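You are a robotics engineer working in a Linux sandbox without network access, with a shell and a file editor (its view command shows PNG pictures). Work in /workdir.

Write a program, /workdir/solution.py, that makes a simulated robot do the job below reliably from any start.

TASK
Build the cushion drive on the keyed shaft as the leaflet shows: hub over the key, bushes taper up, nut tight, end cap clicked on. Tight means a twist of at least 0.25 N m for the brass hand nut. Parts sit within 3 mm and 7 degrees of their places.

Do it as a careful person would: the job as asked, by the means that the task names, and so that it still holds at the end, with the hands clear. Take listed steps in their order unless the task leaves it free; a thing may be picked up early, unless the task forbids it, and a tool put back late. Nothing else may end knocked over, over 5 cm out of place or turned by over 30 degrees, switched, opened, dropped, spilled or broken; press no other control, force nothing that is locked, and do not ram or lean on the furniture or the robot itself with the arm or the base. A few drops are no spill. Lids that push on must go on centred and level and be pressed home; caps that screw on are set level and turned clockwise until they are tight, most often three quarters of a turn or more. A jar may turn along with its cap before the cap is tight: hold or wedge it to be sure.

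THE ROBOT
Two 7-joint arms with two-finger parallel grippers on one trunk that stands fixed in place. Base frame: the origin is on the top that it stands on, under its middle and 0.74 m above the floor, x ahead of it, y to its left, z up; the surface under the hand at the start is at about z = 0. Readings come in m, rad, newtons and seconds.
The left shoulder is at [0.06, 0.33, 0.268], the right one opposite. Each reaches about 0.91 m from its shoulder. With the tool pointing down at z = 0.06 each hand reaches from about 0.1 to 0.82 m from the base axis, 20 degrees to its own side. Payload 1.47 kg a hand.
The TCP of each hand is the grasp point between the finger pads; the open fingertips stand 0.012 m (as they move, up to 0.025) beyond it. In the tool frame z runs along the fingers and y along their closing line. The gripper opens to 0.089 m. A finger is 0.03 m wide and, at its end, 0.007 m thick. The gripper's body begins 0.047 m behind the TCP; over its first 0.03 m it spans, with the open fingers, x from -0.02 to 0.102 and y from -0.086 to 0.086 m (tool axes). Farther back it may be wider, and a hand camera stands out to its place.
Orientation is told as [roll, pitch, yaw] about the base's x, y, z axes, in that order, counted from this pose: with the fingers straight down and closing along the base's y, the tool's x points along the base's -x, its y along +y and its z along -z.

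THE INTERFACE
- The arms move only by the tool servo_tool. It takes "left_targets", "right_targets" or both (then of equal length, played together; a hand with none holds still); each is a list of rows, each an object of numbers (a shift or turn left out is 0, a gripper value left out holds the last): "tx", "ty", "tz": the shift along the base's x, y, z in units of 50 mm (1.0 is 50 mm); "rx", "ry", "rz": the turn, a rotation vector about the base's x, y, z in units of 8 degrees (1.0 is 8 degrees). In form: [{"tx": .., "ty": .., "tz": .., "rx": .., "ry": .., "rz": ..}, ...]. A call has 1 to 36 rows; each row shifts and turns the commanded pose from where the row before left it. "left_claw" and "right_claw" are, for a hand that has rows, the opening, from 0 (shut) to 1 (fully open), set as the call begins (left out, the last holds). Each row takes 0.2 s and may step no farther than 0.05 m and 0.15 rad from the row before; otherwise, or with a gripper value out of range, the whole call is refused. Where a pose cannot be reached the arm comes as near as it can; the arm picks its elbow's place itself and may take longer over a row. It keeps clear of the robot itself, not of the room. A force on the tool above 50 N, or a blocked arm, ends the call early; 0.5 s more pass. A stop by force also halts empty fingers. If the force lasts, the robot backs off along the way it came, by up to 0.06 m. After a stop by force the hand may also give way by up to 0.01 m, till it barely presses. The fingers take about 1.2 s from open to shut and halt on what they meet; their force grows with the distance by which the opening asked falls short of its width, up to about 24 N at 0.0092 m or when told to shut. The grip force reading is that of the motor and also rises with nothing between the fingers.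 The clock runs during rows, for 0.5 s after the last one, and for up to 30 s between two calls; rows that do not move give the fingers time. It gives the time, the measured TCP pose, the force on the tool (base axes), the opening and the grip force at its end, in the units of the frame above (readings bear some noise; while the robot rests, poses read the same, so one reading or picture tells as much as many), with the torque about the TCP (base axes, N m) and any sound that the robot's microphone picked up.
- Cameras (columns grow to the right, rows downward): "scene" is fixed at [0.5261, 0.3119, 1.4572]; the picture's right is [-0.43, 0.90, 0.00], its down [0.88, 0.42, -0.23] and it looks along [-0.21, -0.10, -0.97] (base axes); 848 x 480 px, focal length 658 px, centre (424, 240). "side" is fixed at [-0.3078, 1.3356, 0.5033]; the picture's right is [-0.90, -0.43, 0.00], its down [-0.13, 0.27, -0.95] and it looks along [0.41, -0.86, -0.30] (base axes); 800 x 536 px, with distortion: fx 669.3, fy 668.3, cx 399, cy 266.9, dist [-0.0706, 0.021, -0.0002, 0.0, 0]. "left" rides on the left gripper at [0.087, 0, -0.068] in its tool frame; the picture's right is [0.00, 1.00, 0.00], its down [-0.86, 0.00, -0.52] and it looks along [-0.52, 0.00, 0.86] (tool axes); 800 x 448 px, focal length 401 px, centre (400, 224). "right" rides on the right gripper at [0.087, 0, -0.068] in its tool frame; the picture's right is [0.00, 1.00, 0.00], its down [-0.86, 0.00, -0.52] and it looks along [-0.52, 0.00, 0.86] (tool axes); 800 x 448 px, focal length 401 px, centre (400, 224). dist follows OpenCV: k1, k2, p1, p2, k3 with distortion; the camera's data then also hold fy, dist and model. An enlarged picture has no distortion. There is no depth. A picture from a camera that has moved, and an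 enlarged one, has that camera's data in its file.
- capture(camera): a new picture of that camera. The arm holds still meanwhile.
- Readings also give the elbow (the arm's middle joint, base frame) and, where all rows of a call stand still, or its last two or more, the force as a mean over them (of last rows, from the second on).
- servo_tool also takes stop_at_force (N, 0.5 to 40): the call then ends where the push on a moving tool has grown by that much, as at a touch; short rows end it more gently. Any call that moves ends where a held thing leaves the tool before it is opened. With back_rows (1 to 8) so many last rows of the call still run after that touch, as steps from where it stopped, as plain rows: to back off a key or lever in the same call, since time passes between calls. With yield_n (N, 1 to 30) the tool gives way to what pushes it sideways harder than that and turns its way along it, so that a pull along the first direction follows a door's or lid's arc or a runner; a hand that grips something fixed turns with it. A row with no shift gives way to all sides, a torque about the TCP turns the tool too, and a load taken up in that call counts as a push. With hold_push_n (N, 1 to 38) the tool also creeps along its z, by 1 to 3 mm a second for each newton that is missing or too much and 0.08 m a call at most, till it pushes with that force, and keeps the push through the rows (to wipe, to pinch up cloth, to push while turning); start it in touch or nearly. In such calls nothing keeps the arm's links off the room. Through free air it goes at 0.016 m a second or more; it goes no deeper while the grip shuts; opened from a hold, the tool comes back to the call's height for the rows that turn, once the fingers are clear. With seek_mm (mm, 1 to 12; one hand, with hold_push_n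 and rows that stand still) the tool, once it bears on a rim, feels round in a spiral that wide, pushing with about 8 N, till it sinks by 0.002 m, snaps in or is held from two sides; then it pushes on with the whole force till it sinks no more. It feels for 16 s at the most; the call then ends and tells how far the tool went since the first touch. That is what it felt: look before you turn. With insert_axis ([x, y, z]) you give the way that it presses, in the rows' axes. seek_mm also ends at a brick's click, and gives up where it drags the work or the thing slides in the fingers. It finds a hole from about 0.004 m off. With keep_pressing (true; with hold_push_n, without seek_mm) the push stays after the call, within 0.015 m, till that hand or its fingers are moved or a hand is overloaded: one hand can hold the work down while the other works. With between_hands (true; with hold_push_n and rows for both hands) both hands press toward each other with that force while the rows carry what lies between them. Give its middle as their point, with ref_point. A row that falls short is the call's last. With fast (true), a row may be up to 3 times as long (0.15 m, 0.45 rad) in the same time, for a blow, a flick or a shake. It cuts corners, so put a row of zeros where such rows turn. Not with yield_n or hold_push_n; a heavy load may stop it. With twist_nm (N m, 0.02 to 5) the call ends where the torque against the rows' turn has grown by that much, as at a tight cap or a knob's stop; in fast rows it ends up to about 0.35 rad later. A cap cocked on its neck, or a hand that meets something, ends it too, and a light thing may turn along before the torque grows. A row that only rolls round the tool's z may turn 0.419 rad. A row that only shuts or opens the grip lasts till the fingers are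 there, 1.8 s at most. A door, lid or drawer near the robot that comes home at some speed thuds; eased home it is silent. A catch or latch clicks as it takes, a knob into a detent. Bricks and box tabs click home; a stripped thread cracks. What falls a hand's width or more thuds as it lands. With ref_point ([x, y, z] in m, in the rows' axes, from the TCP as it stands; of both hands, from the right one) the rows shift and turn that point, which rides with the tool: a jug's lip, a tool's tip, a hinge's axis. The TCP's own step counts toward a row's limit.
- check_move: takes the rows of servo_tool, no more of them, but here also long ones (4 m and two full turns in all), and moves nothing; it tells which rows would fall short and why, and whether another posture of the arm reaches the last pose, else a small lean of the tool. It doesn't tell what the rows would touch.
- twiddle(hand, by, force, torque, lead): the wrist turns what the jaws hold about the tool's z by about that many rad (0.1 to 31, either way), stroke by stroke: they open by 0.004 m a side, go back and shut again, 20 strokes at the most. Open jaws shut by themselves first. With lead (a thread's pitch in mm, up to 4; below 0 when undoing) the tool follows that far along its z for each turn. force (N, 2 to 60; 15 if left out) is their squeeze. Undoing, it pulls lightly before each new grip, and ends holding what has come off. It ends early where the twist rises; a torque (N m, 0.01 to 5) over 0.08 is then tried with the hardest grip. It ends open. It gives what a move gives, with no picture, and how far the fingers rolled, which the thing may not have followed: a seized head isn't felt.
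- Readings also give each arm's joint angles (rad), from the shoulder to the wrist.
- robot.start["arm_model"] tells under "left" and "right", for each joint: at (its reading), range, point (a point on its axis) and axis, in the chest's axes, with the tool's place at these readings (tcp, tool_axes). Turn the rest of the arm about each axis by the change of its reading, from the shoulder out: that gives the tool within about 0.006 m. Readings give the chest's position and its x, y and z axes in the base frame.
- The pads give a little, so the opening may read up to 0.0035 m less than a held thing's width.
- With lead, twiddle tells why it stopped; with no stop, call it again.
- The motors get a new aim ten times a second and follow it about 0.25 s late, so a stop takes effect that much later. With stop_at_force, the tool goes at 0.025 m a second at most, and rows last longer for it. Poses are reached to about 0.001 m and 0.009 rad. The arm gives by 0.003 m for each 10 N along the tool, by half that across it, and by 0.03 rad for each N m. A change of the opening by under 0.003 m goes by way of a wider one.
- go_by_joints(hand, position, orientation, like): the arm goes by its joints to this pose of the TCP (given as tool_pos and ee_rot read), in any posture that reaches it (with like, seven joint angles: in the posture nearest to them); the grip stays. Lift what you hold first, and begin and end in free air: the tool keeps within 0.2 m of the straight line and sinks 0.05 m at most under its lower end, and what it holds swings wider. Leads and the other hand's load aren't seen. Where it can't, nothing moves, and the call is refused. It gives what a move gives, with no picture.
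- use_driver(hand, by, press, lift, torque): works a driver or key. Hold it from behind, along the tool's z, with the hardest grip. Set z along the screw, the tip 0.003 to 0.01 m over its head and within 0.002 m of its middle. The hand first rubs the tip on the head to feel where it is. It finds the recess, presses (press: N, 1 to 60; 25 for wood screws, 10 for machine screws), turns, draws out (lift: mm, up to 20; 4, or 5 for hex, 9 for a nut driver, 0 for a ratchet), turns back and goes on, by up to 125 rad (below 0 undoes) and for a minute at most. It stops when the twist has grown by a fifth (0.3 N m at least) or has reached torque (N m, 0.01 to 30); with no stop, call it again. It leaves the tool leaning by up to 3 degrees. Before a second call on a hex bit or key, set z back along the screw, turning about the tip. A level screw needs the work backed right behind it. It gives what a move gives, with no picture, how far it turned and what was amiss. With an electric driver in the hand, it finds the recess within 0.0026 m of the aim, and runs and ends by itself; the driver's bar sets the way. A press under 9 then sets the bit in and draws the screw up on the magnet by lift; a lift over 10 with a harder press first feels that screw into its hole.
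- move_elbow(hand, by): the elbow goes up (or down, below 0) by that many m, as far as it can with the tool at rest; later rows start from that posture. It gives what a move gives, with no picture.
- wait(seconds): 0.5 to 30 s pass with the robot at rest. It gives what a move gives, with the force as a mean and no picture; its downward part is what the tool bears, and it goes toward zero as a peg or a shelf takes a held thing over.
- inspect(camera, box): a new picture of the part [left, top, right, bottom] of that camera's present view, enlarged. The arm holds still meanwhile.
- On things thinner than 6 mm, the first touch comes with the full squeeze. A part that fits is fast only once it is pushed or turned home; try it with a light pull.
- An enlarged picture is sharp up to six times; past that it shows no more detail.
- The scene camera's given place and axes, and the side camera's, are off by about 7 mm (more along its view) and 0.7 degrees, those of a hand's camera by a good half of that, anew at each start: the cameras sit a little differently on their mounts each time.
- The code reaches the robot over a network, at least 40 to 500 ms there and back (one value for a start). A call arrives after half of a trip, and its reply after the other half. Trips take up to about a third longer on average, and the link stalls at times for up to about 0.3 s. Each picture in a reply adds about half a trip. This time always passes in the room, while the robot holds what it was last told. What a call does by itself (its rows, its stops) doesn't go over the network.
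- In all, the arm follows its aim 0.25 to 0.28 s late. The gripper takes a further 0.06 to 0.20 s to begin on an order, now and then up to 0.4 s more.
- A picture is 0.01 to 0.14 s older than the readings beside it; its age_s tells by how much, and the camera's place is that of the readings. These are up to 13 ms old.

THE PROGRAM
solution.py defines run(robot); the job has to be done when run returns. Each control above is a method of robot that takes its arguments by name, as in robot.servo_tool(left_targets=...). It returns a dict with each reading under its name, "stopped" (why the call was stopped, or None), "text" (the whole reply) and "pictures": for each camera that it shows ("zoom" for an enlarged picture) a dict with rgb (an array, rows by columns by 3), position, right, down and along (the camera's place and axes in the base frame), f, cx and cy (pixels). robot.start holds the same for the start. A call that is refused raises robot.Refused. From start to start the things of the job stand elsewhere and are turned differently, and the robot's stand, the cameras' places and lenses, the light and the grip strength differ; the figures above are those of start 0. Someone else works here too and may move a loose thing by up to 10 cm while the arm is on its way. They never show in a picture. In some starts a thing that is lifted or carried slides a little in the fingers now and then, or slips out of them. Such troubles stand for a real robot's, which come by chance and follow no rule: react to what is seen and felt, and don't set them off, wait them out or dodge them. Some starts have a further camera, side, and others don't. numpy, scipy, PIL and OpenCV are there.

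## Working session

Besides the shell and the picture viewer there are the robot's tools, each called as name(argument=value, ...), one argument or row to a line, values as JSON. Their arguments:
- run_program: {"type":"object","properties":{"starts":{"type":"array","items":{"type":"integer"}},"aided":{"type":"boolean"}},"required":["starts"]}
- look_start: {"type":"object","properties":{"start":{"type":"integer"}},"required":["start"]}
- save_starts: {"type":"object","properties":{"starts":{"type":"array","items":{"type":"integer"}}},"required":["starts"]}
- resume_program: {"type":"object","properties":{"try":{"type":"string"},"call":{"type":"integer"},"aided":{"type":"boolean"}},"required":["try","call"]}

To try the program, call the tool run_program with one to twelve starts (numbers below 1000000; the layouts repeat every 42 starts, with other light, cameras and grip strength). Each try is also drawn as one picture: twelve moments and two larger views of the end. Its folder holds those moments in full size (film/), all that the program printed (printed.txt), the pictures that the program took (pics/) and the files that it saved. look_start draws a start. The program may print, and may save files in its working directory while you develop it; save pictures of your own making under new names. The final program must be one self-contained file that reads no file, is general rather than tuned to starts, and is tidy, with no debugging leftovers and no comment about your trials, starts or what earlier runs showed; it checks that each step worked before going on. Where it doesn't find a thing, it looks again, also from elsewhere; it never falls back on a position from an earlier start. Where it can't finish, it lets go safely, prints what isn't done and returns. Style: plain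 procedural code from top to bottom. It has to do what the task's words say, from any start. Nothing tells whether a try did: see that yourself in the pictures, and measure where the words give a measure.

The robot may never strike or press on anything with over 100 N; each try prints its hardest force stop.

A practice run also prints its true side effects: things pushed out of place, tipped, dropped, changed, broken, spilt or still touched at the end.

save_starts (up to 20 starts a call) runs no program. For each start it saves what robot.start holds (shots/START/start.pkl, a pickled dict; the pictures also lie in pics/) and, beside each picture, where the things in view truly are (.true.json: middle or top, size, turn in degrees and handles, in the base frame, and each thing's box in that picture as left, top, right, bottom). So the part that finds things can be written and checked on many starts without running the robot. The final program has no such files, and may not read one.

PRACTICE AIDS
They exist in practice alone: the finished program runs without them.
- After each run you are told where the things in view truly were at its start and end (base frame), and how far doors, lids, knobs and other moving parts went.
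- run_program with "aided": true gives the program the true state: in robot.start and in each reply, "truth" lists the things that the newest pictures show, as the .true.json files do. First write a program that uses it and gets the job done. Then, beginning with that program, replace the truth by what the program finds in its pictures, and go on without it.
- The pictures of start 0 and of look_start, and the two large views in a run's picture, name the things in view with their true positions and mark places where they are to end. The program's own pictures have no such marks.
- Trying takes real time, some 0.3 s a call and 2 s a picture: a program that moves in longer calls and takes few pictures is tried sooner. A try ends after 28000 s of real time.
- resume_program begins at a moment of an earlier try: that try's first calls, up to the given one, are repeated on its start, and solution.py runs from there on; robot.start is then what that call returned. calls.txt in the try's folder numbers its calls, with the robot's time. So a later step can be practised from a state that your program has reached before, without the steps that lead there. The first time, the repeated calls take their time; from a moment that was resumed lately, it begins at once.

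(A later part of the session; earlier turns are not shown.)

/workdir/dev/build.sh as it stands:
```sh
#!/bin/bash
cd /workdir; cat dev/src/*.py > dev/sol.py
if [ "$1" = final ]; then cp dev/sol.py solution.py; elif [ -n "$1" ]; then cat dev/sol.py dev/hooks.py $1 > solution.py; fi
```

```bash
cd /workdir/dev; cat src/20_vision.py src/30_find.py
```

```text
# ---------------------------------------------------------------- seeing

# What is known so far: newest readings, commanded poses, camera mounts, things on the bench.
STATE = {"mount": {"left": np.zeros(6), "right": np.zeros(6)}}
RAY_STEPS = np.r_[0.7, 1.4, 2.2, 3.2, 4.5, np.arange(6, 30, 2), np.arange(30, 150, 4)] * MM


def make_view(picture, hand, tool, width):
    """A picture with its camera, the tool's pose and the colour gradients."""
    lab = cv2.cvtColor(picture["rgb"].astype(np.float32) / 255, cv2.COLOR_RGB2Lab)
    lab = cv2.GaussianBlur(lab, (0, 0), 0.6) * np.float32([1, 1.6, 1.6])
    gx, gy = cv2.Scharr(lab, -1, 1, 0, scale=1 / 32), cv2.Scharr(lab, -1, 0, 1, scale=1 / 32)
    axes = Rotation.from_matrix(np.column_stack([picture[key] for key in ("right", "down", "along")]))
    return {"rgb": picture["rgb"], "hand": hand, "tool": tool, "width": width, "f": picture["f"],
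            "centre": np.array([picture["cx"], picture["cy"]]) - 0.5,
            "given": (np.array(picture["position"]), axes.as_matrix()),
            "tensor": np.dstack([(gx * gx).sum(2), (gx * gy).sum(2), (gy * gy).sum(2)])}


def camera_of(view, mount=None):
    """The camera's true place and axes: as given, put right by the measured mount."""
    mount = STATE["mount"][view["hand"]] if mount is None else mount
    eye, axes = view["given"]
    return eye + axes @ mount[:3], axes @ turn(mount[3:])


def project(view, points, mount=None):
    eye, axes = camera_of(view, mount)
    local = (points - eye) @ axes
    return local[..., :2] / np.maximum(local[..., 2:], 1e-3) * view["f"] + view["centre"]


def in_picture(view, pixels, border=3):
    return np.all((pixels > border) & (pixels < np.array(view["rgb"].shape[1::-1]) - 1 - border), axis=-1)


def sample(image, pixels):
    """The image at pixels of any shape."""
    flat = pixels.reshape(-1, 2).astype(np.float32)
    padded = np.vstack([flat, np.zeros((-len(flat) % 1024, 2), np.float32)]).reshape(-1, 1024, 2)
    values = cv2.remap(image, padded, None, cv2.INTER_LINEAR)
    return values.reshape(-1, *image.shape[2:])[:len(flat)].reshape(*pixels.shape[:-1], *image.shape[2:])


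def behind_fingers(view, points):
    place, axes = view["tool"]
    eye = (camera_of(view)[0] - place) @ axes
    rays = ((points - place) @ axes - eye)[..., None, None, :] + 1e-9
    cuts = (finger_boxes(view["width"] + MM) - eye) / rays
    enter, leave = cuts.min(-2).max(-1), cuts.max(-2).min(-1)
    return np.any((enter < leave) & (enter < 1) & (leave > 0), axis=-1)


def visible(view, points, blockers):
    """Which points the camera sees past the fingers and these things."""
    seen = in_picture(view, project(view, points)) & ~behind_fingers(view, points)
    rays = points[:, None] + unit(camera_of(view)[0] - points)[:, None] * RAY_STEPS[:, None]
    for thing in blockers:
        seen[seen] = distance_to(thing, rays[seen]).min(1) > -0.2 * MM
    return seen


def visible_edges(view, thing, blockers=()):
    """Points of a thing's visible edges, their pixels and their normals in the picture."""
    points, tangents = outline_edges(thing, camera_of(view)[0])
    seen = visible(view, points, [thing, *blockers])
    points, pixels = points[seen], project(view, points[seen])
    along = unit(project(view, points + tangents[seen] * 1e-4) - pixels)
    return points, pixels, along[:, ::-1] * [1, -1]


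def edge_strength(view, pixels, normals):
    """From 0 to 1: how clearly the picture shows an edge with this normal."""
    xx, xy, yy = np.moveaxis(sample(view["tensor"], pixels), -1, 0)
    nx, ny = normals[..., 0], normals[..., 1]
    across = np.maximum(nx * nx * xx + 2 * nx * ny * xy + ny * ny * yy, 0)
    strength = np.maximum(np.sqrt(across) - np.sqrt(np.maximum(xx + yy - across, 0)), 0)
    return strength / (strength + 4)


def match(views, thing, blockers=()):
    """The mean strength of a thing's edges in each view; nan where too little of it is seen."""
    scores = []
    for view in views:
        _, pixels, normals = visible_edges(view, thing, blockers)
        scores.append(edge_strength(view, pixels, normals).mean() if len(pixels) >= 25 else np.nan)
    return np.array(scores)


def sweep(views, thing, shifts, blockers=()):
    """The thing moved by that one of the shifts which lays its edges best on the pictures."""
    total = np.zeros(len(shifts))
    for view in views:
        points, pixels, normals = visible_edges(view, thing, blockers)
        if len(points) >= 25:
            few = slice(None, None, 1 + len(points) // 160)
            total += edge_strength(view, project(view, points[few] + shifts[:, None]), normals[few]).mean(1)
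    return {**thing, "p": thing["p"] + shifts[total.argmax()]}


def grid(reach, step, axes=np.eye(3)[:2]):
    """Shifts over a square or cube along the given axes, the smallest first."""
    ticks = np.arange(-round(reach / step), round(reach / step) + 1) * step
    shifts = np.stack(np.meshgrid(*[ticks] * len(axes)), -1).reshape(-1, len(axes)) @ np.array(axes)
    return shifts[np.argsort(np.linalg.norm(shifts, axis=1), kind="stable")]


def refine(views, thing, play, blockers=(), axes=np.eye(3), widths=(2.5, 1.5, 1.0, 1.0)):
    """Fit a thing's pose to the nearest edges. play: how far it may shift and turn along the axes."""
    offsets = np.arange(-6, 6.01, 0.25)
    play, moved = np.maximum(play, 1e-6), np.zeros(6)
    pivot = middle(thing) if thing["kind"] in OUTLINE else thing["p"]
    for width in widths:
        slopes, errors, weights = [], [], []
        for view in views:
            points, pixels, normals = visible_edges(view, thing, blockers)
            if len(points) < 10:
                continue
            profile = edge_strength(view, pixels[:, None] + offsets[:, None] * normals[:, None], normals[:, None])
            smooth = ndimage.gaussian_filter1d(profile, 2, axis=1, mode="nearest")
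            peaks = (smooth > np.roll(smooth, 1, 1)) & (smooth >= np.roll(smooth, -1, 1)) & (abs(offsets) < 6)
            worth = peaks * profile ** 2 * np.exp(-0.5 * (offsets / width) ** 2)
            motions = [np.tile(a, (len(points), 1)) for a in axes.T] + [np.cross(a, points - pivot) for a in axes.T]
            slopes.append(np.stack([((project(view, points + m * 1e-5) - pixels) * normals).sum(1) / 1e-5
                                    for m in motions], 1))
            errors.append(offsets[worth.argmax(1)])
            weights.append(worth.max(1))
        if not slopes:
            break
        slopes, errors, weights = np.vstack(slopes), np.hstack(errors), np.hstack(weights)
        step = np.zeros(6)
        for _ in range(3):
            weighted = slopes.T * weights / (1 + ((errors - slopes @ step) / (0.7 * width)) ** 2)
            step = np.linalg.solve(weighted @ slopes + np.diag(play ** -2.0), weighted @ errors - moved / play ** 2)
        moved += step
        rotation, shift = turn(axes @ step[3:]), axes @ step[:3]
        thing = {**thing, "p": pivot + shift + rotation @ (thing["p"] - pivot), "R": rotation @ thing["R"]}
        pivot = pivot + shift
    return thing


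# ---------------------------------------------------------------- finding

SHOULDER = {"left": np.array([0.06, 0.33, 0.0]), "right": np.array([0.06, -0.33, 0.0])}
MAP_CORNER, MAP_CELL, MAP_SIZE = np.array([-0.2, -0.8]), 0.002, (500, 850)
COLOUR = {"hub": "grey", "pin": "grey", "washer": "grey", "bush": "red", "sleeve": "bronze", "pulley": "blue",
          "spacer": "black", "nut": "yellow", "cap": "yellow"}
ON_BENCH = np.array([0.003, 0.003, 0, 0, 0, 0.1])
FREE = np.array([0.003, 0.003, 0.003, 0.1, 0.1, 0.1])


def ramp(value, start, end):
    return np.clip((value - start) / (end - start), 0, 1).astype(np.float32)


def colours(view):
    """Maps from 0 to 1 of each colour, judged against the bench top's own."""
    if "colours" not in view:
        log = np.log(cv2.GaussianBlur(view["rgb"], (0, 0), 0.6).astype(np.float32) + 6)
        tone = np.dstack([log[..., 0] - log[..., 1], log[..., 2] - log[..., 1], log.mean(2)])
        few = tone[::4, ::4].reshape(-1, 3)
        bench = np.all((few > [0.1, -0.55, 3.9]) & (few < [0.5, -0.12, 5.5]), axis=1)
        red, blue, light = np.moveaxis(tone - (np.median(few[bench], 0) if bench.any() else [0.22, -0.29, 4.7]), 2, 0)
        cool = (blue - red) / 0.5
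        view["colours"] = {
            "bench": ramp(np.hypot(red, blue), 0.22, 0.12) * ramp(light, -1.0, -0.6),
            "grey": ramp(cool, 0.2, 0.5) * ramp(cool, 1.6, 1.3) * ramp(light, -1.0, -0.6) * ramp(blue, 0, 0.1),
            "slate": ramp(cool, 1.2, 1.5) * ramp(cool, 3.2, 2.8) * ramp(light, -1.4, -1.0),
            "blue": ramp(cool, 2.4, 3.0),
            "red": ramp(red, 0.25, 0.5) * ramp(blue + red / 2, -0.1, 0.1),
            "bronze": ramp(blue, -0.1, -0.3) * ramp(red, 0.0, 0.12),
            "yellow": ramp(blue + red, -0.2, -0.35) * ramp(red, 0.2, 0.08),
            "black": ramp(light, -0.55, -0.9) * ramp(abs(red), 0.45, 0.3) * ramp(cool, 1.7, 1.4)}
    return view["colours"]


def open_pixels(view, things):
    """1 where the picture shows neither the fingers nor one of these things."""
    place, axes = view["tool"]
    hulls = [corners(low - 2 * MM, high + 2 * MM) @ axes.T + place for low, high in finger_boxes(view["width"])]
    for thing in things:
        kind = thing["kind"]
        rings = [ring(r + 1, z)[::2, :3] for r, z in OUTLINE.get(kind, [])]
        pieces = [np.vstack(pair) for pair in zip(rings, rings[1:])]
        if kind in BOXES and kind != "shaft":
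            pieces.append(corners(BOXES[kind][0] - 1.5 * MM, BOXES[kind][1] + 1.5 * MM))
        hulls += [piece @ thing["R"].T + thing["p"] for piece in pieces]
    mask = np.ones(view["rgb"].shape[:2], np.uint8)
    eye, lens = camera_of(view)
    for hull in hulls:
        ahead = hull[(hull - eye) @ lens[:, 2] > 0.01]
        if len(ahead) > 2:
            cv2.fillConvexPoly(mask, cv2.convexHull(project(view, ahead).astype(np.int32)), 0)
    return mask


def colour_map(views, masks, colour, height):
    """How much of a colour the views agree on over the bench, on a level at this height."""
    total, count = np.zeros(MAP_SIZE, np.float32), np.full(MAP_SIZE, 0.05, np.float32)
    for view, mask in zip(views, masks):
        eye, axes = camera_of(view)
        lens = np.array([[view["f"], 0, view["centre"][0]], [0, view["f"], view["centre"][1]], [0, 0, 1]])
        warp = lens @ axes.T @ np.column_stack([[0, MAP_CELL, 0], [MAP_CELL, 0, 0], np.r_[MAP_CORNER, height] - eye])
        rows, columns = np.indices(MAP_SIZE, np.float32, sparse=True)
        depth = np.float32(warp[2, 0]) * columns + np.float32(warp[2, 1]) * rows + np.float32(warp[2, 2])
        near = (depth > 0.05) * np.minimum(0.3 / np.maximum(depth, 0.05), 1) ** 2
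        for target, image in ((total, colours(view)[colour] * mask), (count, mask.astype(np.float32))):
            target += near * cv2.warpPerspective(image, warp, MAP_SIZE[::-1],
                                                 flags=cv2.INTER_LINEAR | cv2.WARP_INVERSE_MAP)
    return total / count


def best_spots(level_map, inside, outside, count, least):
    """The places where the map is set inside one shape and clear in another: (score, place)."""
    kernel = inside / inside.sum() - outside / outside.sum()
    score = cv2.filter2D(level_map, -1, kernel.astype(np.float32))
    rows, columns = np.nonzero((score == ndimage.maximum_filter(score, 11)) & (score > least))
    spots = [(score[r, c], np.r_[MAP_CORNER + MAP_CELL * np.array([r, c]), 0]) for r, c in zip(rows, columns)]
    return sorted(spots, key=lambda spot: -spot[0])[:count]


def kernel_points(reach):
    ticks = np.arange(-round(reach / MAP_CELL), round(reach / MAP_CELL) + 1) * MAP_CELL
    return np.stack(np.meshgrid(ticks, ticks, [0], indexing="ij"), -1)[:, :, 0]


def views_of(views, point, count=4):
    """The nearest views that show a point."""
    showing = [view for view in views if in_picture(view, project(view, point), 12)
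               and not behind_fingers(view, point)]
    return sorted(showing, key=lambda view: np.linalg.norm(camera_of(view)[0] - point) / view["f"])[:count]


def find_fixture(views, kind, yaws, lean=0.0):
    """Find the shaft's plate, the rack or the leaflet by its footprint, then by its edges."""
    low, high = BOXES[kind]
    if kind == "leaflet":
        high = high * [0.4, 1, 0]
    masks = [open_pixels(view, []) for view in views]
    level_map = colour_map(views, masks, "slate" if kind == "shaft" else "grey", high[2])
    spots = []
    for yaw in yaws:
        local = kernel_points(np.hypot(*high[:2]) + 0.02) @ turn(UP * yaw)
        distance = box_distance(local, low - UP, high + UP)
        border = (distance > 0.004) & (distance < 0.018) & ((local[..., 0] < high[0]) | (kind != "leaflet"))
        spots += [(score, place, yaw) for score, place in best_spots(level_map, distance < 0, border, 30, 0.3)]
    found = []
    for score, place, yaw in sorted(spots, key=lambda spot: -spot[0]):
        if len(found) < 4 and all(np.linalg.norm(place - thing["p"]) > 0.04 for thing in found):
            thing = make_thing(kind, place, turn(UP * yaw) @ turn([0, lean, 0]))
            for shifts in (grid(0.012, 0.0015), grid(0.07, 0.001, thing["R"].T[1:2])) * 2:
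                thing = sweep(views, thing, shifts)
            thing = refine(views, thing, np.array([0.005, 0.005, 0, 0, 0, 0.05]), widths=(5, 4, 3, 2, 1.5))
            found.append({**thing, "merit": score * np.nansum(match(views, thing))})
    return max(found, key=lambda thing: thing["merit"], default=None)


def measure_mount(hand, views, shaft):
    """Measure how a hand's camera sits on its mount from the plate's screws; gives the shaft's pose too."""
    sightings = []
    for view in views:
        seen = refine([view], sweep([view], shaft, grid(0.012, 0.0007)), FREE, widths=(4, 3, 2, 1.5, 1))
        for number, screw in enumerate(SCREWS @ seen["R"].T + seen["p"]):
            if visible(view, ring(5, 0.5, screw)[:, :3], [seen]).all():
                shifts = grid(0.0012, 0.0001)
                inner, outer = (sample(view["rgb"][..., 1].astype(np.float32),
                                       project(view, ring(radius, 0, screw)[:, :3] + shifts[:, None])).mean(1)
                                for radius in (1.75, 3.25))
                if (outer - inner).max() > 15:
                    sightings.append((view, number, project(view, screw + shifts[(outer - inner).argmax()])))

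    def placed(x):
        return make_thing("shaft", shaft["p"] + [x[6], x[7], 0], turn(UP * x[8]) @ shaft["R"])

    def errors(x):
        screws = SCREWS @ placed(x)["R"].T + placed(x)["p"]
        return np.hstack([project(view, screws[number], x[:6]) - pixel for view, number, pixel in sightings]
                         + [x[:3] / 0.02, x[3:6] / 0.04])

    if len(sightings) < 9:
        return None
    fit = least_squares(errors, np.r_[STATE["mount"][hand], 0, 0, 0], loss="cauchy", f_scale=0.5, x_scale=0.001)
    if np.median(abs(fit.fun)) > 0.5:
        return None
    STATE["mount"][hand] = fit.x[:6]
    return placed(fit.x)


def darkness(views, thing, points):
    """How dark points given in a thing's frame look, as a mean over those in sight; points are (set, n, 3)."""
    total, count = np.zeros(len(points)), np.full(len(points), 1e-6)
    points = points @ thing["R"].T + thing["p"]
    for view in views:
        seen = visible(view, points.reshape(-1, 3), [thing]).reshape(points.shape[:2])
        light = np.log(sample(view["rgb"], project(view, points)).mean(-1) + 20)
        if seen.any():
            total += ((np.median(light[seen]) - light) * seen).sum(1)
            count += seen.sum(1)
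    return total / count


def face_the_key(views, thing):
    """Turn the frame of the shaft or the hub so that x points to its key or keyway."""
    if thing["kind"] == "shaft":
        angles = np.radians(np.arange(0, 360, 90))
        patch = np.array([(13, y, z) for y in (-1, 0, 1) for z in (35, 45, 55, 62)] + [(11.7, 0, 66)])
    else:
        angles = np.radians(np.arange(0, 360, 60))
        patch = np.array([(x, y, 46.6) for x in (12, 12.6, 13.2) for y in (-2, -1, 0, 1, 2)])
    points = np.array([patch * MM @ turn(UP * angle).T for angle in angles])
    return {**thing, "R": thing["R"] @ turn(UP * angles[darkness(views, thing, points).argmax()])}


def merit(views, thing, blockers=()):
    """From 0 to 1: how well the pictures bear a part out, by its edges and by its colour."""
    line = np.array(OUTLINE[thing["kind"]], float)
    skin = np.vstack([ring(*spot)[::2, :3] for spot in (line[:-1] + line[1:]) / 2]) @ thing["R"].T + thing["p"]
    scores = []
    for view, edges in zip(views, match(views, thing, blockers)):
        seen = visible(view, skin, [thing, *blockers])
        if seen.any() and edges > 0:
            tint = sample(colours(view)[COLOUR[thing["kind"]]], project(view, skin[seen])).mean()
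            scores.append(edges * min(tint / 0.35, 1))
    return np.mean(sorted(scores)[len(scores) // 3:]) if scores else 0.0


def resting(kind, spot, tilt, yaw, floor=0.0):
    """A part that rests with its middle over a spot, its axis tilted toward a heading."""
    axes = turn(UP * yaw) @ turn([0, tilt, 0])
    line = np.array(OUTLINE[kind]) * MM
    lowest = (line[:, 1] * np.cos(tilt) - line[:, 0] * np.sin(tilt)).min() if tilt else 0.0
    foot = np.asarray(spot) - axes[:, 2] * HEIGHT[kind] / 2
    return make_thing(kind, [foot[0], foot[1], floor - lowest], axes)


def things_near(things, point, reach=0.12):
    return [thing for thing in things if thing["kind"] in BOXES or np.linalg.norm(middle(thing) - point) < reach]


def floor_at(spot, things):
    """The height of what a part over this spot rests on."""
    floors = [0.0]
    for thing in things:
        kind = thing["kind"]
        if kind in ("shaft", "rack") and distance_to(thing, spot * [1, 1, 0] + UP * 0.005) < 0:
            floors.append(BOXES[kind][1, 2])
        if kind in HOLES and tilt_of(thing) < 0.1 and np.linalg.norm((spot - thing["p"])[:2]) < RADIUS[kind]:
            floors.append(thing["p"][2] + HOLES[kind][2] * MM)
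    return max(floors)


def polish(views, pose, play, blockers):
    pose = refine(views, pose, play, blockers)
    return {**pose, "merit": merit(views, pose, blockers)}


def fit_standing(views, kind, spot, things):
    """The best pose of a part that stands near a spot, either way up."""
    blockers, floor = things_near(things, spot), floor_at(spot, things)
    poses = [resting(kind, spot, 0, 0, floor)]
    if kind not in ("washer", "spacer"):
        poses.append(resting(kind, spot, np.pi, 0, floor))
    if floor and kind == "pin":
        poses.append(resting(kind, spot, 0, 0, floor - 0.0074))
    fits = []
    for pose in poses:
        pose = sweep(views, pose, grid(0.007, 0.001), blockers)
        if kind in HOLES:
            turned = [{**pose, "R": turn(UP * yaw) @ pose["R"]} for yaw in np.radians(np.arange(0, 60, 4))]
            pose = max(turned, key=lambda each: np.nansum(match(views[:2], each)))
        fits.append(polish(views, pose, ON_BENCH, blockers))
    return max(fits, key=lambda pose: pose["merit"] + 0.03 * pose["R"][2, 2])


def fit_fallen(views, kind, spot, things):
    """The best pose of a part that lies or leans near a spot."""
    blockers = things_near(things, spot)
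    fits = []
    for tilt in np.radians([97, 55, 125] if kind == "pin" else [90, 45]):
        lying = abs(np.cos(tilt)) < 0.2
        if lying or (len(views) > 1 and min(distance_to(thing, spot + UP * 0.005) for thing in blockers) < 0.015):
            poses = [sweep(views, resting(kind, spot, tilt, yaw, lying * floor_at(spot, things)), grid(0.009, 0.0015))
                     for yaw in np.radians(np.arange(0, 360, 15))]
            for pose in sorted(poses, key=lambda pose: -np.nansum(match(views, pose)))[:3]:
                if not lying:
                    pose = sweep(views, pose, grid(0.005, 0.00125, np.eye(3)), blockers)
                    pose = refine(views, pose, FREE * 2, blockers, widths=(4, 3, 2))
                fits.append(polish(views, pose, ON_BENCH if lying else FREE, blockers))
    return max(fits, key=lambda pose: pose["merit"])


def likely_spots(views, kind, things):
    """Spots on the bench that have a part's colour and size, the likeliest first."""
    radius, height = RADIUS[kind], HEIGHT[kind]
    masks = [open_pixels(view, things) for view in views]
    bench = cv2.blur(colour_map(views, masks, "bench", 0) + colour_map(views, masks, "slate", 0.016),
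                     (int(radius / MM) + 31,) * 2)
    away = np.linalg.norm(kernel_points(radius + 0.022), axis=-1)
    searches = [(0.008 if kind == "hub" else min(height / 2, radius), radius, max(radius, height / 2) + 0.007)]
    if kind == "pin":
        searches += [(height / 2, 0.007, 0.022), (height, 0.006, 0.013)]
    spots = [spot for level_height, inside, outside in searches
             for spot in best_spots(colour_map(views, masks, COLOUR[kind], level_height) * (bench > 0.25),
                                    away < inside, abs(away - outside) < 0.003, 40, 0.12)]
    spots = [spot for _, spot in sorted(spots, key=lambda spot: -spot[0])]
    for rack in [thing for thing in things if thing["kind"] == "rack" and kind == "pin"]:
        for along in np.arange(-0.12, 0.13, 0.04):
            spot = rack["p"] + rack["R"][:, 1] * along
            pin = sweep(views_of(views, spot), make_thing(kind, spot + UP * 0.0074),
                        np.arange(-0.02, 0.02, 0.001)[:, None] * rack["R"][:, 1], [rack])
            if merit(views_of(views, spot), pin, [rack]) > 0.35:
                spots.insert(0, pin["p"] * [1, 1, 0])
    return [spot for spot in spots if views_of(views, spot)
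            and min(np.linalg.norm(spot - foot) for foot in SHOULDER.values()) < 0.69]


def without_known_edges(view, things):
    """A view with the edges of these things rubbed out."""
    mask = np.ones(view["rgb"].shape[:2], np.uint8)
    for thing in things:
        _, pixels, normals = visible_edges(view, thing, things)
        along = normals[:, ::-1] * [1, -1] * (3.5 if thing["kind"] in ("hub", "pulley", *BOXES) else 1.5)
        cv2.polylines(mask, np.stack([pixels - along, pixels + along], 1).round().astype(np.int32), False, 0, 2)
    return {**view, "tensor": view["tensor"] * mask[..., None]}


def fit_perched(views, kind, carrier, things):
    """The best poses of a part that stands or lies on top of another thing."""
    blockers = things_near(things, carrier["p"])
    views = [without_known_edges(view, blockers) for view in views_of(views, carrier["p"], 3)]
    spots = grid(0.15, 0.002) + carrier["p"] * [1, 1, 0]
    floor = BOXES[carrier["kind"]][1, 2] if carrier["kind"] in BOXES else floor_at(carrier["p"], [carrier])
    spots = spots[distance_to(carrier, spots + UP * (floor - 0.002)) < 0.006]
    for thing in blockers:
        spots = spots[distance_to(thing, spots + UP * (floor + 0.008)) > 0.005]
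    if not views or not len(spots):
        return []
    turns = [(0, 0), (180, 0)] + [(97 if kind == "pin" else 90, yaw) for yaw in range(0, 360, 15)]
    spot = spots.mean(0)
    poses = [sweep(views, resting(kind, spot, *angles, floor), spots - spot) for angles in np.radians(turns)]
    poses = sorted(poses, key=lambda pose: -np.nansum(match(views, pose)))[:6]
    return [polish(views, refine(views, pose, FREE, blockers, widths=(3, 2)), FREE, blockers) for pose in poses]


def fit_on_bench(views, kind, count, things):
    """Poses for up to count parts of a kind at the likeliest spots of the bench."""
    spots, found = likely_spots(views, kind, things), []
    for fit, tries in ((fit_standing, 3 * count + 4), (fit_fallen, count + 5)):
        tried = []
        for spot in spots:
            sure = [part for part in found if part["merit"] > 0.5]
            if len(sure) >= count or len(tried) >= tries:
                break
            if (all(np.linalg.norm((spot - other)[:2]) > 0.008 for other in tried)
                    and all(np.linalg.norm((middle(part) - spot)[:2]) > RADIUS[kind] + 0.008 for part in sure)):
                tried.append(spot)
                found.append(fit(views_of(views, spot), kind, spot, things))
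    return found


def best_parts(found, things):
    """Those of the fitted poses that are borne out and lie in nothing else, the most certain first."""
    parts = []
    for part in sorted(found, key=lambda part: -part["merit"]):
        inside = np.array([0.4, 0.6, 0.8])[:, None] * HEIGHT[part["kind"]] * part["R"][:, 2] + part["p"]
        if part["merit"] > 0.2 and all(distance_to(thing, inside).min() > 0.0025 for thing in things + parts):
            parts.append(part)
    return parts


def fit_on_seat(views, seat, things):
    """The best pose of a part on the axis of its seat: home, or caught higher up."""
    blockers = things_near(things, seat["p"])
    heights = np.arange(-0.002, ENTRY[seat["kind"]] + 0.002 - seat["p"][2], 0.0005)[:, None] * UP
    poses = [polish(views, seat, np.array([0.0005, 0.0005, 0, 0, 0, 0.05]), blockers)]
    for axis in [0 * UP, *level(np.radians(np.arange(0, 360, 45)))][:1 if len(views) < 2 else 9]:
        pose = sweep(views, {**seat, "R": turn(axis * 0.2) @ seat["R"]}, heights)
        if axis.any() or pose["p"][2] > seat["p"][2] + 0.0025:
            pose = polish(views, pose, FREE if len(views) > 1 else 0 * FREE, blockers)
            if pose["p"][2] > seat["p"][2] + 0.0025 and pose["merit"] > poses[0]["merit"] + 0.02:
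                poses.append({**pose, "seated": False})
    return max(poses, key=lambda pose: pose["merit"])
```

```bash
cd /workdir/dev; cat hooks.py; cat odd.py; cat lg.sh; python3 odd.py 017 73 49
```

```text
# ---- dev hooks
import pickle as _pk, time as _tm
np.set_printoptions(precision=4, suppress=True, linewidth=170)
_call, _look, _move, _gbj = call, look, move, go_by_joints
DEV = {"n": 0, "log": None, "t0": _tm.time()}
def log(*a):
    if DEV["log"] is None: DEV["log"] = open("log.txt", "w")
    print(f"[{DEV['n']} {STATE['reading']['clock']:.0f}]", *a, file=DEV["log"], flush=True)
def snapshot():
    return {k: STATE[k] for k in STATE if k not in ("robot", "holds", "views", "reading")}
def call(name, **a):
    DEV["n"] += 1
    try: r = _call(name, **a)
    except STATE["robot"].Refused as e:
        DEV["n"] -= 1; log("REFUSED", name, e); raise
    DEV["reply"] = r
    if r.get("truth"): DEV["truth"] = r["truth"]
    if name == "check_move":
        if "every" not in r["text"]: log(r["text"])
        return r
    if name not in ("servo_tool", "go_by_joints", "capture", "inspect", "wait"): log(name, a, r["text"].split("clock")[0][-600:], r.get("stopped"))
    odd = [(k, v) for k, v in r.items() if k not in STATE["robot"].start and k not in ("pictures", "text", "truth", "stopped") and "joints allow" not in k and "mean" not in k and "age" not in k and k != "taken"]
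    if odd or r.get("stopped"): log("   ", name, "stopped:", (r.get("stopped") or "").split("; the commanded")[0], [o for o in odd if not o[0].startswith("stopped")])
    return r
def look(hand):
    v = _look(hand)
    p = dict(DEV["reply"]["pictures"][hand]); p["rgb"] = cv2.imencode(".png", p["rgb"])[1]
    _pk.dump((p, hand, v["tool"], v["width"], snapshot(), DEV["reply"].get("truth")), open(f"v{DEV['n']:04d}.pkl", "wb"))
    log("look", hand)
    return v
def _report(what, hand, goal, ok, extra=""):
    p, R = tool_pose(hand)
    log(what, hand, goal[0].round(3), "ok" if ok else "SHORT", "err", ((p - goal[0]) * 1000).round(1), (turn_between(goal[1], R) * 1000).round(), "F", reading(hand, "force"), "w", reading(hand, "width"), extra)
def move(hand, poses, *a, **k):
    ok = _move(hand, poses, *a, **k); _report("move", hand, poses[-1], ok, k or ""); return ok
def go_by_joints(hand, pose, joints):
    ok = _gbj(hand, pose, joints); _report("gbj", hand, pose, ok, "dq %.2f" % abs(reading(hand, "joint angles") - joints).max()); return ok
def show(t):
    return t and f"{t['kind']} {(t['p']*1000).round(1)} tilt {np.degrees(np.arccos(np.clip(t['R'][2,2],-1,1))):.1f} hd {np.degrees(heading(t['R'][:,2])):.0f} yaw {np.degrees(heading(t['R'][:,0])):.1f} m {t.get('merit',0):.2f}"
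def true_near(part):
    NAME = {'small steel hub':'hub','drive pin':'pin','red rubber bush':'bush','bronze bearing sleeve':'sleeve','blue pulley':'pulley','thick steel washer':'washer'}
    c = [x for x in DEV.get("truth", []) if NAME.get(x["name"], x["name"].split()[-1]) == part["kind"]]
    x = min(c, key=lambda x: np.linalg.norm(x["centre"] - middle(part)), default=None)
    return x and f"| true off {((x['centre'] - middle(part)) * 1000).round(1)} tilt {x['tilt']} yaw {x['yaw']}"
def spy(name, after):
    f = globals()[name]
    def g(*a, **k):
        t0 = _tm.time(); pre = [dict(x) if isinstance(x, dict) else x for x in a]; t0 = _tm.process_time()
        r = f(*a, **k); log(f"<{name} {_tm.process_time() - t0:.1f}s>", after(r, a, pre)); return r
    globals()[name] = g
def _held(r, a, pre):
    R = a[0]["tool"][1]
    return f"{r} shift(tool) {((middle(a[1]) - middle(pre[1])) @ R * 1000).round(2)} turn {np.degrees(turn_between(pre[1]['R'], a[1]['R']) @ R).round(1)} {show(a[1])} {true_near(a[1])}"
_lean = lambda pose: round(np.degrees(np.arccos(-pose[1][2,2].clip(-1,1))))
spy("plan_transfer", lambda r, a, pre: r and f"{a[0]['kind']} {r['hand']} cost {r['cost']:.2f} open {r['opening']:.3f} lean {_lean(r['pick'])} pick {r['pick'][0]} to {'drive' if r['seats'][0].get('seated') else show(r['seats'][0])}")
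spy("plan_put", lambda r, a, pre: r and f"lean {_lean(r[1])} seat {r[0]['p']}")
spy("find_again", lambda r, a, pre: [show(t) for t in known(a[0], False)])
spy("check_seated", lambda r, a, pre: f"{any(t is a[1] for t in STATE['things']) and a[1]['seated']} {show(a[1])} {true_near(a[1])}")
spy("inspect_part", lambda r, a, pre: f"{r} {show(a[1])} moved {((a[1]['p'] - pre[1]['p']) * 1000).round(1)} {true_near(a[1])}")
spy("measure_held", _held)
spy("measure_seat", lambda r, a, pre: f"moved {((r['p'] - a[2]['p']) * 1000).round(2)}")
spy("insert", lambda r, a, pre: f"{r} off seat {((a[1]['p'] - a[2]['p']) * 1000).round(1)}")
spy("study_bench", lambda r, a, pre: "\n   ".join([str(STATE["mount"])] + [show(t) for t in STATE["things"][4:]]))
def checkpoint(tag=""):
    log("CHECKPOINT", tag); _pk.dump(snapshot(), open(f"s{DEV['n']:04d}.pkl", "wb"))
def restore(robot, blob, n):
    import base64, zlib
    st = _pk.loads(zlib.decompress(base64.b64decode(blob)))
    r = robot.wait(seconds=0.5)
    model = robot.start.get("arm_model") or st.get("arm_model")
    robot.start.update({k: v for k, v in r.items() if k != "pictures"}, arm_model=model)
    st.pop("arm_model", None)
    begin(robot); STATE.update(st); DEV["n"] = n + 1
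spy("sightings_on_things", lambda r, a, pre: [show(t) + str(t.get("seated")) for t in r])
spy("measure_height", lambda r, a, pre: f"{a[1]['kind']} {r * 1000:.1f}")
spy("measure_bushes", lambda r, a, pre: f"yaw {np.degrees(heading(seats_for('pulley')[0]['R'][:, 0])):.1f} m {[round(b['merit'], 2) for b in known('bush')]}")
spy("tighten_nut", lambda r, a, pre: r)
_transfer = transfer
def transfer(part, *a, **k):
    checkpoint(part["kind"]); return _transfer(part, *a, **k)
_run = run
def run(robot):
    _run(robot); print("snapped", STATE["snapped"], round(STATE["reading"]["clock"]), "s, real", round(_tm.time() - DEV["t0"]))
import sys,re,glob,collections
import numpy as np
run=sys.argv[1]; S=[a for a in sys.argv[2:] if a.isdigit()] or [d.split('start')[1] for d in sorted(glob.glob(f'/workdir/runs/{run}_start*'))]
for s in S:
    st=collections.defaultdict(list); kind=''; out=[]; seeks=collections.Counter()
    for l in open(f'/workdir/runs/{run}_start{s}/log.txt'):
        l=re.sub(r' +',' ',l.rstrip()).replace('[ ','[').replace(' ]',']'); l=re.sub(r'0000000\d*','',l)
        if 'CHECKPOINT' in l: kind=l.split()[-1]
        m=re.search(r' m ([\d.]+)',l); show=False
        for tag,lo in (('<inspect_part',.36),('<measure_held',.22),('<check_seated',.26)):
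            if tag in l and m: show|=float(m[1])<lo
        t=re.search(r'true off \[([^\]]*)\]',l)
        if t and abs(np.array(t[1].split(),float)).max()>2.5: show=True
        t=re.search(r'cost ([\d.]+)',l)
        if t and (float(t[1])>5 or 'to drive' not in l): show=True
        if 'seek_mm' in l: seeks[kind]+=1; continue
        if 'first touch' in l or 'fingers rolled' in l and 'twiddle stopped' in l or 'torque grew' in l or 'twist_nm' in l or "'snap'" in l: continue
        if re.search(r'> False|> None|REFUSED|find_again|sightings|fall short|NOTE|heard',l): show=True
        if 'stopped: ' in l and 'as much as was asked' not in l: show=True
        if 'SHORT' in l and 'stop_at_force' not in l: show=True
        if '-n' in sys.argv and re.search('twiddle|measure_height|tighten',l): show=True
        if show: out.append(kind+' '+re.sub(r' [\d.]+s>','>',l).replace('true off','tr').replace(' tilt',' t')[:170])
    print('==',s,'seeks',dict(seeks)); last=None
    for o in out:
        k=re.sub(r'\[\d+ \d+\]','',o)
        if k!=last: print('  ',o)
        last=k
#!/bin/bash
# lg.sh run start from to : log lines between call numbers
awk -v a=${3:-0} -v b=${4:-99999} '{if (match($0,/^\[[0-9]+/)) n=substr($0,2,RLENGTH-1)+0; if(n>=a&&n<=b) print}' /workdir/runs/$1_start$2/log.txt | sed -e 's/  */ /g' -e 's/\[ /[/g' -e 's/ \]/]/g' -e 's/0000000[0-9]*//g' -e 's/stop_at_force/saf/' | cut -c1-${W:-190}
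== 73 seeks {'hub': 1}
   pin [86 198] <plan_transfer> None
   pin [86 198] <plan_transfer> pin right cost 4.49 open 0.026 lean 37 pick [0.4112 -0.0341 0.0302] to pin [320. 100. 0.] t 0.0 hd 0 yaw -41.5 m 0.00
   pin [107 242] <plan_transfer> None
   pin [107 242] <plan_transfer> pin right cost 0.45 open 0.026 lean 3 pick [0.4645 -0.0477 0.0301] to pin [407.4 376. 10.3] t 97.0 hd -115 yaw 65.0 m 0.00
   nut [107 242] <plan_transfer> nut right cost 0.30 open 0.053 lean 0 pick [0.4777 -0.0176 0.0285] to nut [400. 360. 0.] t 0.0 hd 0 yaw 5.0 m 0.00
   nut [128 280] <find_again> ['nut [502.7 1.7 -0.] t 0.0 hd -100 yaw -0.0 m 0.78']
   pin [128 280] <plan_transfer> None
   pin [128 280] <plan_transfer> pin right cost 0.45 open 0.026 lean 3 pick [0.4645 -0.0477 0.0301] to pin [407.4 376. 10.3] t 97.0 hd -115 yaw 65.0 m 0.00
   pin [201 390] <measure_held> False shift(tool) [8.25 -0.07 8.53] turn [0. 29.8 -0.1] pin [322.4 -62.7 47.4] t 29.5 hd -30 yaw -63.8 m 0.15 | tr [7. -3.9 9.1] t 0 yaw -118.0
   pin [204 398] <measure_held> False shift(tool) [-8.47 0.11 -8.7] turn [-0. -30.2 -0.] pin [264. -40.9 68.8] t 30.3 hd 90 yaw -123.5 m 0.43 | tr [-0. -0. -0.1] t 30 yaw -178.0
   pin [229 440] servo_tool stopped: stopped in row 1 (left hand): the held thing left the tool []
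   pin [229 440] move left [0.273 0.277 0.21] SHORT err [0.4 -0.4 -113.4] [-0. 1. -1.] F [-0.8 -0.4 0.] w 0.0004
   pin [239 456] <sightings_on_things> []
   pin [239 456] <find_again> ['pin [527.7 325.8 0.] t 0.0 hd 143 yaw -0.0 m 0.51', 'pin [445.5 -130. 10.3] t 97.0 hd -35 yaw 145.4 m 0.40', 'pin [266.7 287.2 10.3] t 97.0 hd 10
   pin [239 456] <plan_transfer> pin left cost 5.21 open 0.026 lean 47 pick [0.2551 0.3242 0.0297] to drive
   pin [252 493] <measure_held> False shift(tool) [-1.3 0.12 3.52] turn [0. -5.2 -0.] pin [268. -67.1 51.9] t 5.3 hd -146 yaw 30.0 m 0.25 | tr [-1.6 -1. 0.4] t 6 yaw -5.0
   pin [284 544] <plan_transfer> None
   pin [284 544] <plan_transfer> pin right cost 0.76 open 0.026 lean 3 pick [0.4731 -0.149 0.0301] to pin [336.7 105.6 10.3] t 97.0 hd -161 yaw 18.5 m 0.00
   pin [305 580] <plan_transfer> None
   pin [305 580] <plan_transfer> pin right cost 0.46 open 0.026 lean 3 pick [0.4731 -0.149 0.0301] to pin [336.7 105.6 10.3] t 97.0 hd -161 yaw 18.5 m 0.00
   pin [325 609] <plan_transfer> None
   pin [325 609] <plan_transfer> pin right cost 0.46 open 0.026 lean 3 pick [0.4731 -0.149 0.0301] to pin [336.7 105.6 10.3] t 97.0 hd -161 yaw 18.5 m 0.00
   pin [345 638] <plan_transfer> None
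   pin [345 638] <plan_transfer> pin right cost 0.46 open 0.026 lean 3 pick [0.4731 -0.149 0.0301] to pin [336.7 105.6 10.3] t 97.0 hd -161 yaw 18.5 m 0.00
   pin [364 666] <plan_transfer> None
   pin [364 666] <plan_transfer> pin right cost 0.46 open 0.026 lean 3 pick [0.4731 -0.149 0.0301] to pin [336.7 105.6 10.3] t 97.0 hd -161 yaw 18.5 m 0.00
   pin [381 691] <plan_transfer> None
   pin [381 691] <plan_transfer> pin right cost 0.46 open 0.026 lean 3 pick [0.4731 -0.149 0.0301] to pin [336.7 105.6 10.3] t 97.0 hd -161 yaw 18.5 m 0.00
   pin [399 719] <plan_transfer> None
   pin [399 719] <plan_transfer> pin right cost 0.46 open 0.026 lean 3 pick [0.4731 -0.149 0.0301] to pin [336.7 105.6 10.3] t 97.0 hd -161 yaw 18.5 m 0.00
   pin [417 746] <plan_transfer> None
   pin [417 746] <plan_transfer> pin right cost 0.46 open 0.026 lean 3 pick [0.4731 -0.149 0.0301] to pin [336.7 105.6 10.3] t 97.0 hd -161 yaw 18.5 m 0.00
   pin [437 775] <plan_transfer> None
   pin [437 775] <plan_transfer> pin right cost 0.46 open 0.026 lean 3 pick [0.4731 -0.149 0.0301] to pin [336.7 105.6 10.3] t 97.0 hd -161 yaw 18.5 m 0.00
   pin [455 801] <insert> False off seat [1.7 1.5 13.9]
   pin [456 802] servo_tool stopped: stopped in row 2 (right hand): the held thing left the tool []
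   pin [456 802] move right [0.473 -0.149 0.055] SHORT err [0.6 -0.4 -6.6] [3. -2. -13.] F [0.1 0.1 0.2] w 0.0 {'speed': 0.05}
   pin [467 821] <sightings_on_things> []
   pin [467 821] <find_again> ['pin [450.2 -139.2 10.3] t 97.0 hd -31 yaw 149.2 m 0.43']
   pin [467 821] <plan_transfer> None
   pin [467 821] <plan_transfer> pin right cost 0.47 open 0.026 lean 3 pick [0.4789 -0.1563 0.0301] to pin [336.7 105.6 10.3] t 97.0 hd -161 yaw 18.5 m 0.00
   pin [484 859] <plan_transfer> None
   pin [484 859] <plan_transfer> pin right cost 0.46 open 0.026 lean 3 pick [0.4731 -0.149 0.0301] to pin [336.7 105.6 10.3] t 97.0 hd -161 yaw 18.5 m 0.00
== 49 seeks {'pin': 1, 'bush': 6}
   pin [165 272] move left [0.337 -0.071 0.1] SHORT err [-1.8 3.6 0.3] [-5. -2. 0.] F [-0.4 -0.3 0.1] w 0.0115 {'speed': 0.15}
   pin [198 311] <find_again> ['pin [469.1 184.3 -0.] t 0.0 hd -90 yaw 0.0 m 0.52', 'pin [488.9 323.9 0.] t 0.0 hd 68 yaw -0.0 m 0.64']
   bush [338 568] move right [0.261 -0.031 0.21] SHORT err [-1.5 -2.9 -2.8] [-6. 4. -2.] F [-0.3 0.1 -0.2] w 0.0278
   bush [340 572] move right [0.314 0.08 0.099] SHORT err [-2.8 -3.1 1.6] [-3. 3. -1.] F [-0.6 -0.3 0.7] w 0.0356 {'width': 0.036}
   bush [351 586] servo_tool stopped: stopped in row 9 (right hand): the held thing left the tool [('heard', 'thud')]
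   bush [351 586] move right [0.263 -0.072 0.111] SHORT err [37.8 95.6 64.8] [-13. -19. 10.] F [0.9 0.2 0.4] w 0.0002 {'speed': 0.15}
   bush [363 605] <find_again> ['bush [369. 176.2 0.] t 0.0 hd 36 yaw -0.0 m 0.67', 'bush [387.8 482.8 11.] t 90.0 hd -19 yaw 149.9 m 0.57']
   bush [363 605] <plan_transfer> None
   bush [363 605] <plan_transfer> bush left cost 0.39 open 0.036 lean 0 pick [0.3892 0.4823 0.0351] to bush [402.7 430.1 11.] t 90.0 hd -105 yaw -105.2 m 0.00
   bush [382 630] <plan_transfer> None
   bush [382 630] <plan_transfer> bush left cost 0.36 open 0.036 lean 0 pick [0.3937 0.4264 0.0351] to bush [402.7 430.1 11.] t 90.0 hd -105 yaw -105.2 m 0.00
   bush [421 695] move left [0.3 -0.092 0.145] SHORT err [-3.8 1.7 0.6] [0. -1. 0.] F [0.1 -0.5 0.4] w 0.0275 {'speed': 0.1}
   bush [423 696] <plan_transfer> None
   bush [423 696] <plan_transfer> bush left cost 0.36 open 0.036 lean 0 pick [0.3937 0.4264 0.0351] to bush [402.7 430.1 11.] t 90.0 hd -105 yaw -105.2 m 0.00
   bush [443 721] <plan_transfer> None
   bush [443 721] <plan_transfer> bush left cost 0.36 open 0.036 lean 0 pick [0.3937 0.4264 0.0351] to bush [402.7 430.1 11.] t 90.0 hd -105 yaw -105.2 m 0.00
   bush [444 722] move left [0.393 0.427 0.21] SHORT err [-2.7 -3.1 -4.1] [-0. -0. -1.] F [0.3 -0.5 0.3] w 0.0286
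   bush [458 737] servo_tool stopped: stopped in row 1 (left hand): the held thing left the tool []
   bush [461 740] <insert> False off seat [0.6 0.5 10.7]
   bush [463 742] move left [0.394 0.425 0.21] SHORT err [-3.6 2.2 0.5] [0. 0. 0.] F [-0.6 -0.6 -0.4] w 0.0001
   bush [473 757] <find_again> ['bush [390.8 424.4 11.] t 90.0 hd -45 yaw 136.2 m 0.62']
   bush [473 757] <plan_transfer> None
   bush [473 757] <plan_transfer> bush left cost 0.36 open 0.036 lean 0 pick [0.3919 0.4234 0.0351] to bush [402.7 430.1 11.] t 90.0 hd -105 yaw -105.2 m 0.00
   bush [492 780] <plan_transfer> None
   bush [492 780] <plan_transfer> bush left cost 0.36 open 0.036 lean 0 pick [0.3937 0.4264 0.0351] to bush [402.7 430.1 11.] t 90.0 hd -105 yaw -105.2 m 0.00
   bush [512 802] move left [0.393 0.426 0.11] SHORT err [-3.8 1.4 1.] [-1. -2. 0.] F [-0.2 0.1 0.2] w 0.0278 {'speed': 0.1}
   bush [512 802] <plan_transfer> None
   bush [512 802] <plan_transfer> bush left cost 0.36 open 0.036 lean 0 pick [0.3937 0.4264 0.0351] to bush [402.7 430.1 11.] t 90.0 hd -105 yaw -105.2 m 0.00
   bush [530 822] <plan_transfer> None
   bush [530 822] <plan_transfer> bush left cost 0.36 open 0.036 lean 0 pick [0.3937 0.4264 0.0351] to bush [402.7 430.1 11.] t 90.0 hd -105 yaw -105.2 m 0.00
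   bush [550 844] <plan_transfer> None
   bush [550 844] <plan_transfer> bush left cost 0.36 open 0.036 lean 0 pick [0.3937 0.4264 0.0351] to bush [402.7 430.1 11.] t 90.0 hd -105 yaw -105.2 m 0.00
   bush [570 865] <plan_transfer> None
   bush [570 865] <plan_transfer> bush left cost 0.36 open 0.036 lean 0 pick [0.3937 0.4264 0.0351] to bush [402.7 430.1 11.] t 90.0 hd -105 yaw -105.2 m 0.00
   bush [590 888] <plan_transfer> None
   bush [590 888] <plan_transfer> bush left cost 0.36 open 0.036 lean 0 pick [0.3937 0.4264 0.0351] to bush [402.7 430.1 11.] t 90.0 hd -105 yaw -105.2 m 0.00
   bush [610 909] <plan_transfer> None
   bush [610 909] <plan_transfer> bush left cost 0.36 open 0.036 lean 0 pick [0.3937 0.4264 0.0351] to bush [402.7 430.1 11.] t 90.0 hd -105 yaw -105.2 m 0.00
   bush [630 931] <plan_transfer> None
   bush [630 931] <plan_transfer> bush left cost 0.36 open 0.036 lean 0 pick [0.3937 0.4264 0.0351] to bush [402.7 430.1 11.] t 90.0 hd -105 yaw -105.2 m 0.00
   bush [650 953] <plan_transfer> None
   bush [650 953] <plan_transfer> bush left cost 0.36 open 0.036 lean 0 pick [0.3937 0.4264 0.0351] to bush [402.7 430.1 11.] t 90.0 hd -105 yaw -105.2 m 0.00
```

```bash
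cd /workdir/dev; cat dv.py tplan.py mkres.py vm.py; ls ../runs/017_start73/s*.pkl | tail -3; ls ../runs/017_start49/s*.pkl | tail -3
```

```text
import sys; sys.path.insert(0,'/workdir/dev')
import pickle,numpy as np,cv2,time,glob
from sol import *
import sol
from mont import mont
np.set_printoptions(precision=4,suppress=True,linewidth=170)
def oldview(pic,r,h):
    return make_view(pic,h,(np.array(r[h+'_tool_pos']),Rotation.from_euler('xyz',r[h+'_ee_rot']).as_matrix()@np.diag([-1.,1,-1])),r[h+'_width'])
def draw(view,things,k=1,crop=None,blockers=()):
    im=view['rgb'][:,:,::-1].copy(); o=np.zeros(2)
    if crop is not None:
        c=project(view,middle(things[0]) if things[0]['kind'] in HEIGHT else things[0]['p']); o=np.round(c-crop).astype(int)
        im=cv2.warpAffine(im,np.float32([[1,0,-o[0]],[0,1,-o[1]]]),(2*crop,2*crop))
    im=cv2.resize(im,None,fx=k,fy=k,interpolation=cv2.INTER_CUBIC)
    for t in things:
        _,px,_=visible_edges(view,t,blockers)
        for u in (px-o+.5)*k-.5: cv2.circle(im,tuple(np.round(u*8).astype(int).tolist()),6 if k>1 else 3,(0,255,0),-1,cv2.LINE_AA,3)
    return im
def load(f,state=False):
    p,h,tool,w,st,tr=pickle.load(open(f,'rb')); p['rgb']=cv2.imdecode(p['rgb'],1)
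    if state: STATE.update(st)
    v=make_view(p,h,tool,w); v['truth']=tr; v['file']=f; return v
NAME={'small steel hub':'hub','drive pin':'pin','red rubber bush':'bush','bronze bearing sleeve':'sleeve','blue pulley':'pulley','thick steel washer':'washer'}
def tilt(t): return np.degrees(np.arccos(np.clip(t['R'][2,2],-1,1)))
def show(t):
    return t and f"{t['kind']} {(t['p']*1000).round(1)} tilt {tilt(t):.1f} hd {np.degrees(heading(t['R'][:,2])):.0f} yaw {np.degrees(heading(t['R'][:,0])):.1f} m {t.get('merit',0):.2f}"
from dv import *
import truth,types
def setup(s):
    d=truth.start(s); begin(types.SimpleNamespace(start=d)); return d
if __name__=='__main__':
    d=setup(0); print([k for k in d if k!='pictures'])
    for h in SHOULDER:
        for b,di,he,pi in SURVEY:
            b=OUTWARD[h]*np.radians(b); ax=tool_axes(b,np.radians(pi)); pose=(SHOULDER[h]+level(b)*di+UP*he-ax@CAMERA,ax)
            t0=time.time(); way,j=swing(h,tool_pose(h),pose,hand_points(OPEN),STATE['things'],SAFE_HEIGHT,.03); print(h,j,way and len(way),time.time()-t0)
    print(len(hand_points(.02)),len(BODY_POINTS))
    for k in FACE:
        t0=time.time(); H=holds_of(k); print(k,len(H),time.time()-t0)
#!/usr/bin/env python3
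"""mkres.py prog.py RUN:START:N ... : dev solution whose run() can restore any of these checkpoints (picked by clock)"""
import sys,pickle,zlib,base64,subprocess,re
blobs={}
for a in sys.argv[2:]:
    run,start,n=a.split(':'); d=f'/workdir/runs/{run}_start{start}'
    import glob,os
    f=f'{d}/s{int(n):04d}.pkl'
    if os.path.exists(f): st=pickle.load(open(f,'rb'))
    else: st=pickle.load(open(f'{d}/v{int(n):04d}.pkl','rb'))[4]
    st['arm_model']=pickle.load(open(f'/workdir/shots/{int(start)%42}/start.pkl','rb'))['arm_model']
    t=[float(l.split()[1]) for l in open(d+'/calls.txt') if l.split()[0]==n][0]
    blobs[t]=(base64.b64encode(zlib.compress(pickle.dumps(st))).decode(),int(n))
src=open(sys.argv[1]).read()
open('/tmp/res.py','w').write(f"\n\nBLOBS = {blobs!r}\ndef resume(robot):\n    t = robot.start.get('clock') or list(BLOBS)[0]\n    restore(robot, *BLOBS[min(BLOBS, key=lambda c: abs(c - t))])\n"+src)
subprocess.run(['/workdir/dev/build.sh','/tmp/res.py'])
from dv import *
run,start=sys.argv[1:3]; ns=sys.argv[3:] or [f[-8:-4] for f in sorted(glob.glob(f'/workdir/runs/{run}_start{start}/v*.pkl'))][-6:]
ims=[]
for n in ns:
    im=load(f'/workdir/runs/{run}_start{start}/v{int(n):04d}.pkl')['rgb'][:,:,::-1].copy(); cv2.putText(im,str(n),(5,25),0,.8,(0,255,0),2); ims.append(im)
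mont(ims,2 if len(ims)<5 else 3,scale=.9 if len(ims)<5 else .65)
../runs/017_start73/s0437.pkl
../runs/017_start73/s0467.pkl
../runs/017_start73/s0484.pkl
../runs/017_start49/s0610.pkl
../runs/017_start49/s0630.pkl
../runs/017_start49/s0650.pkl
```

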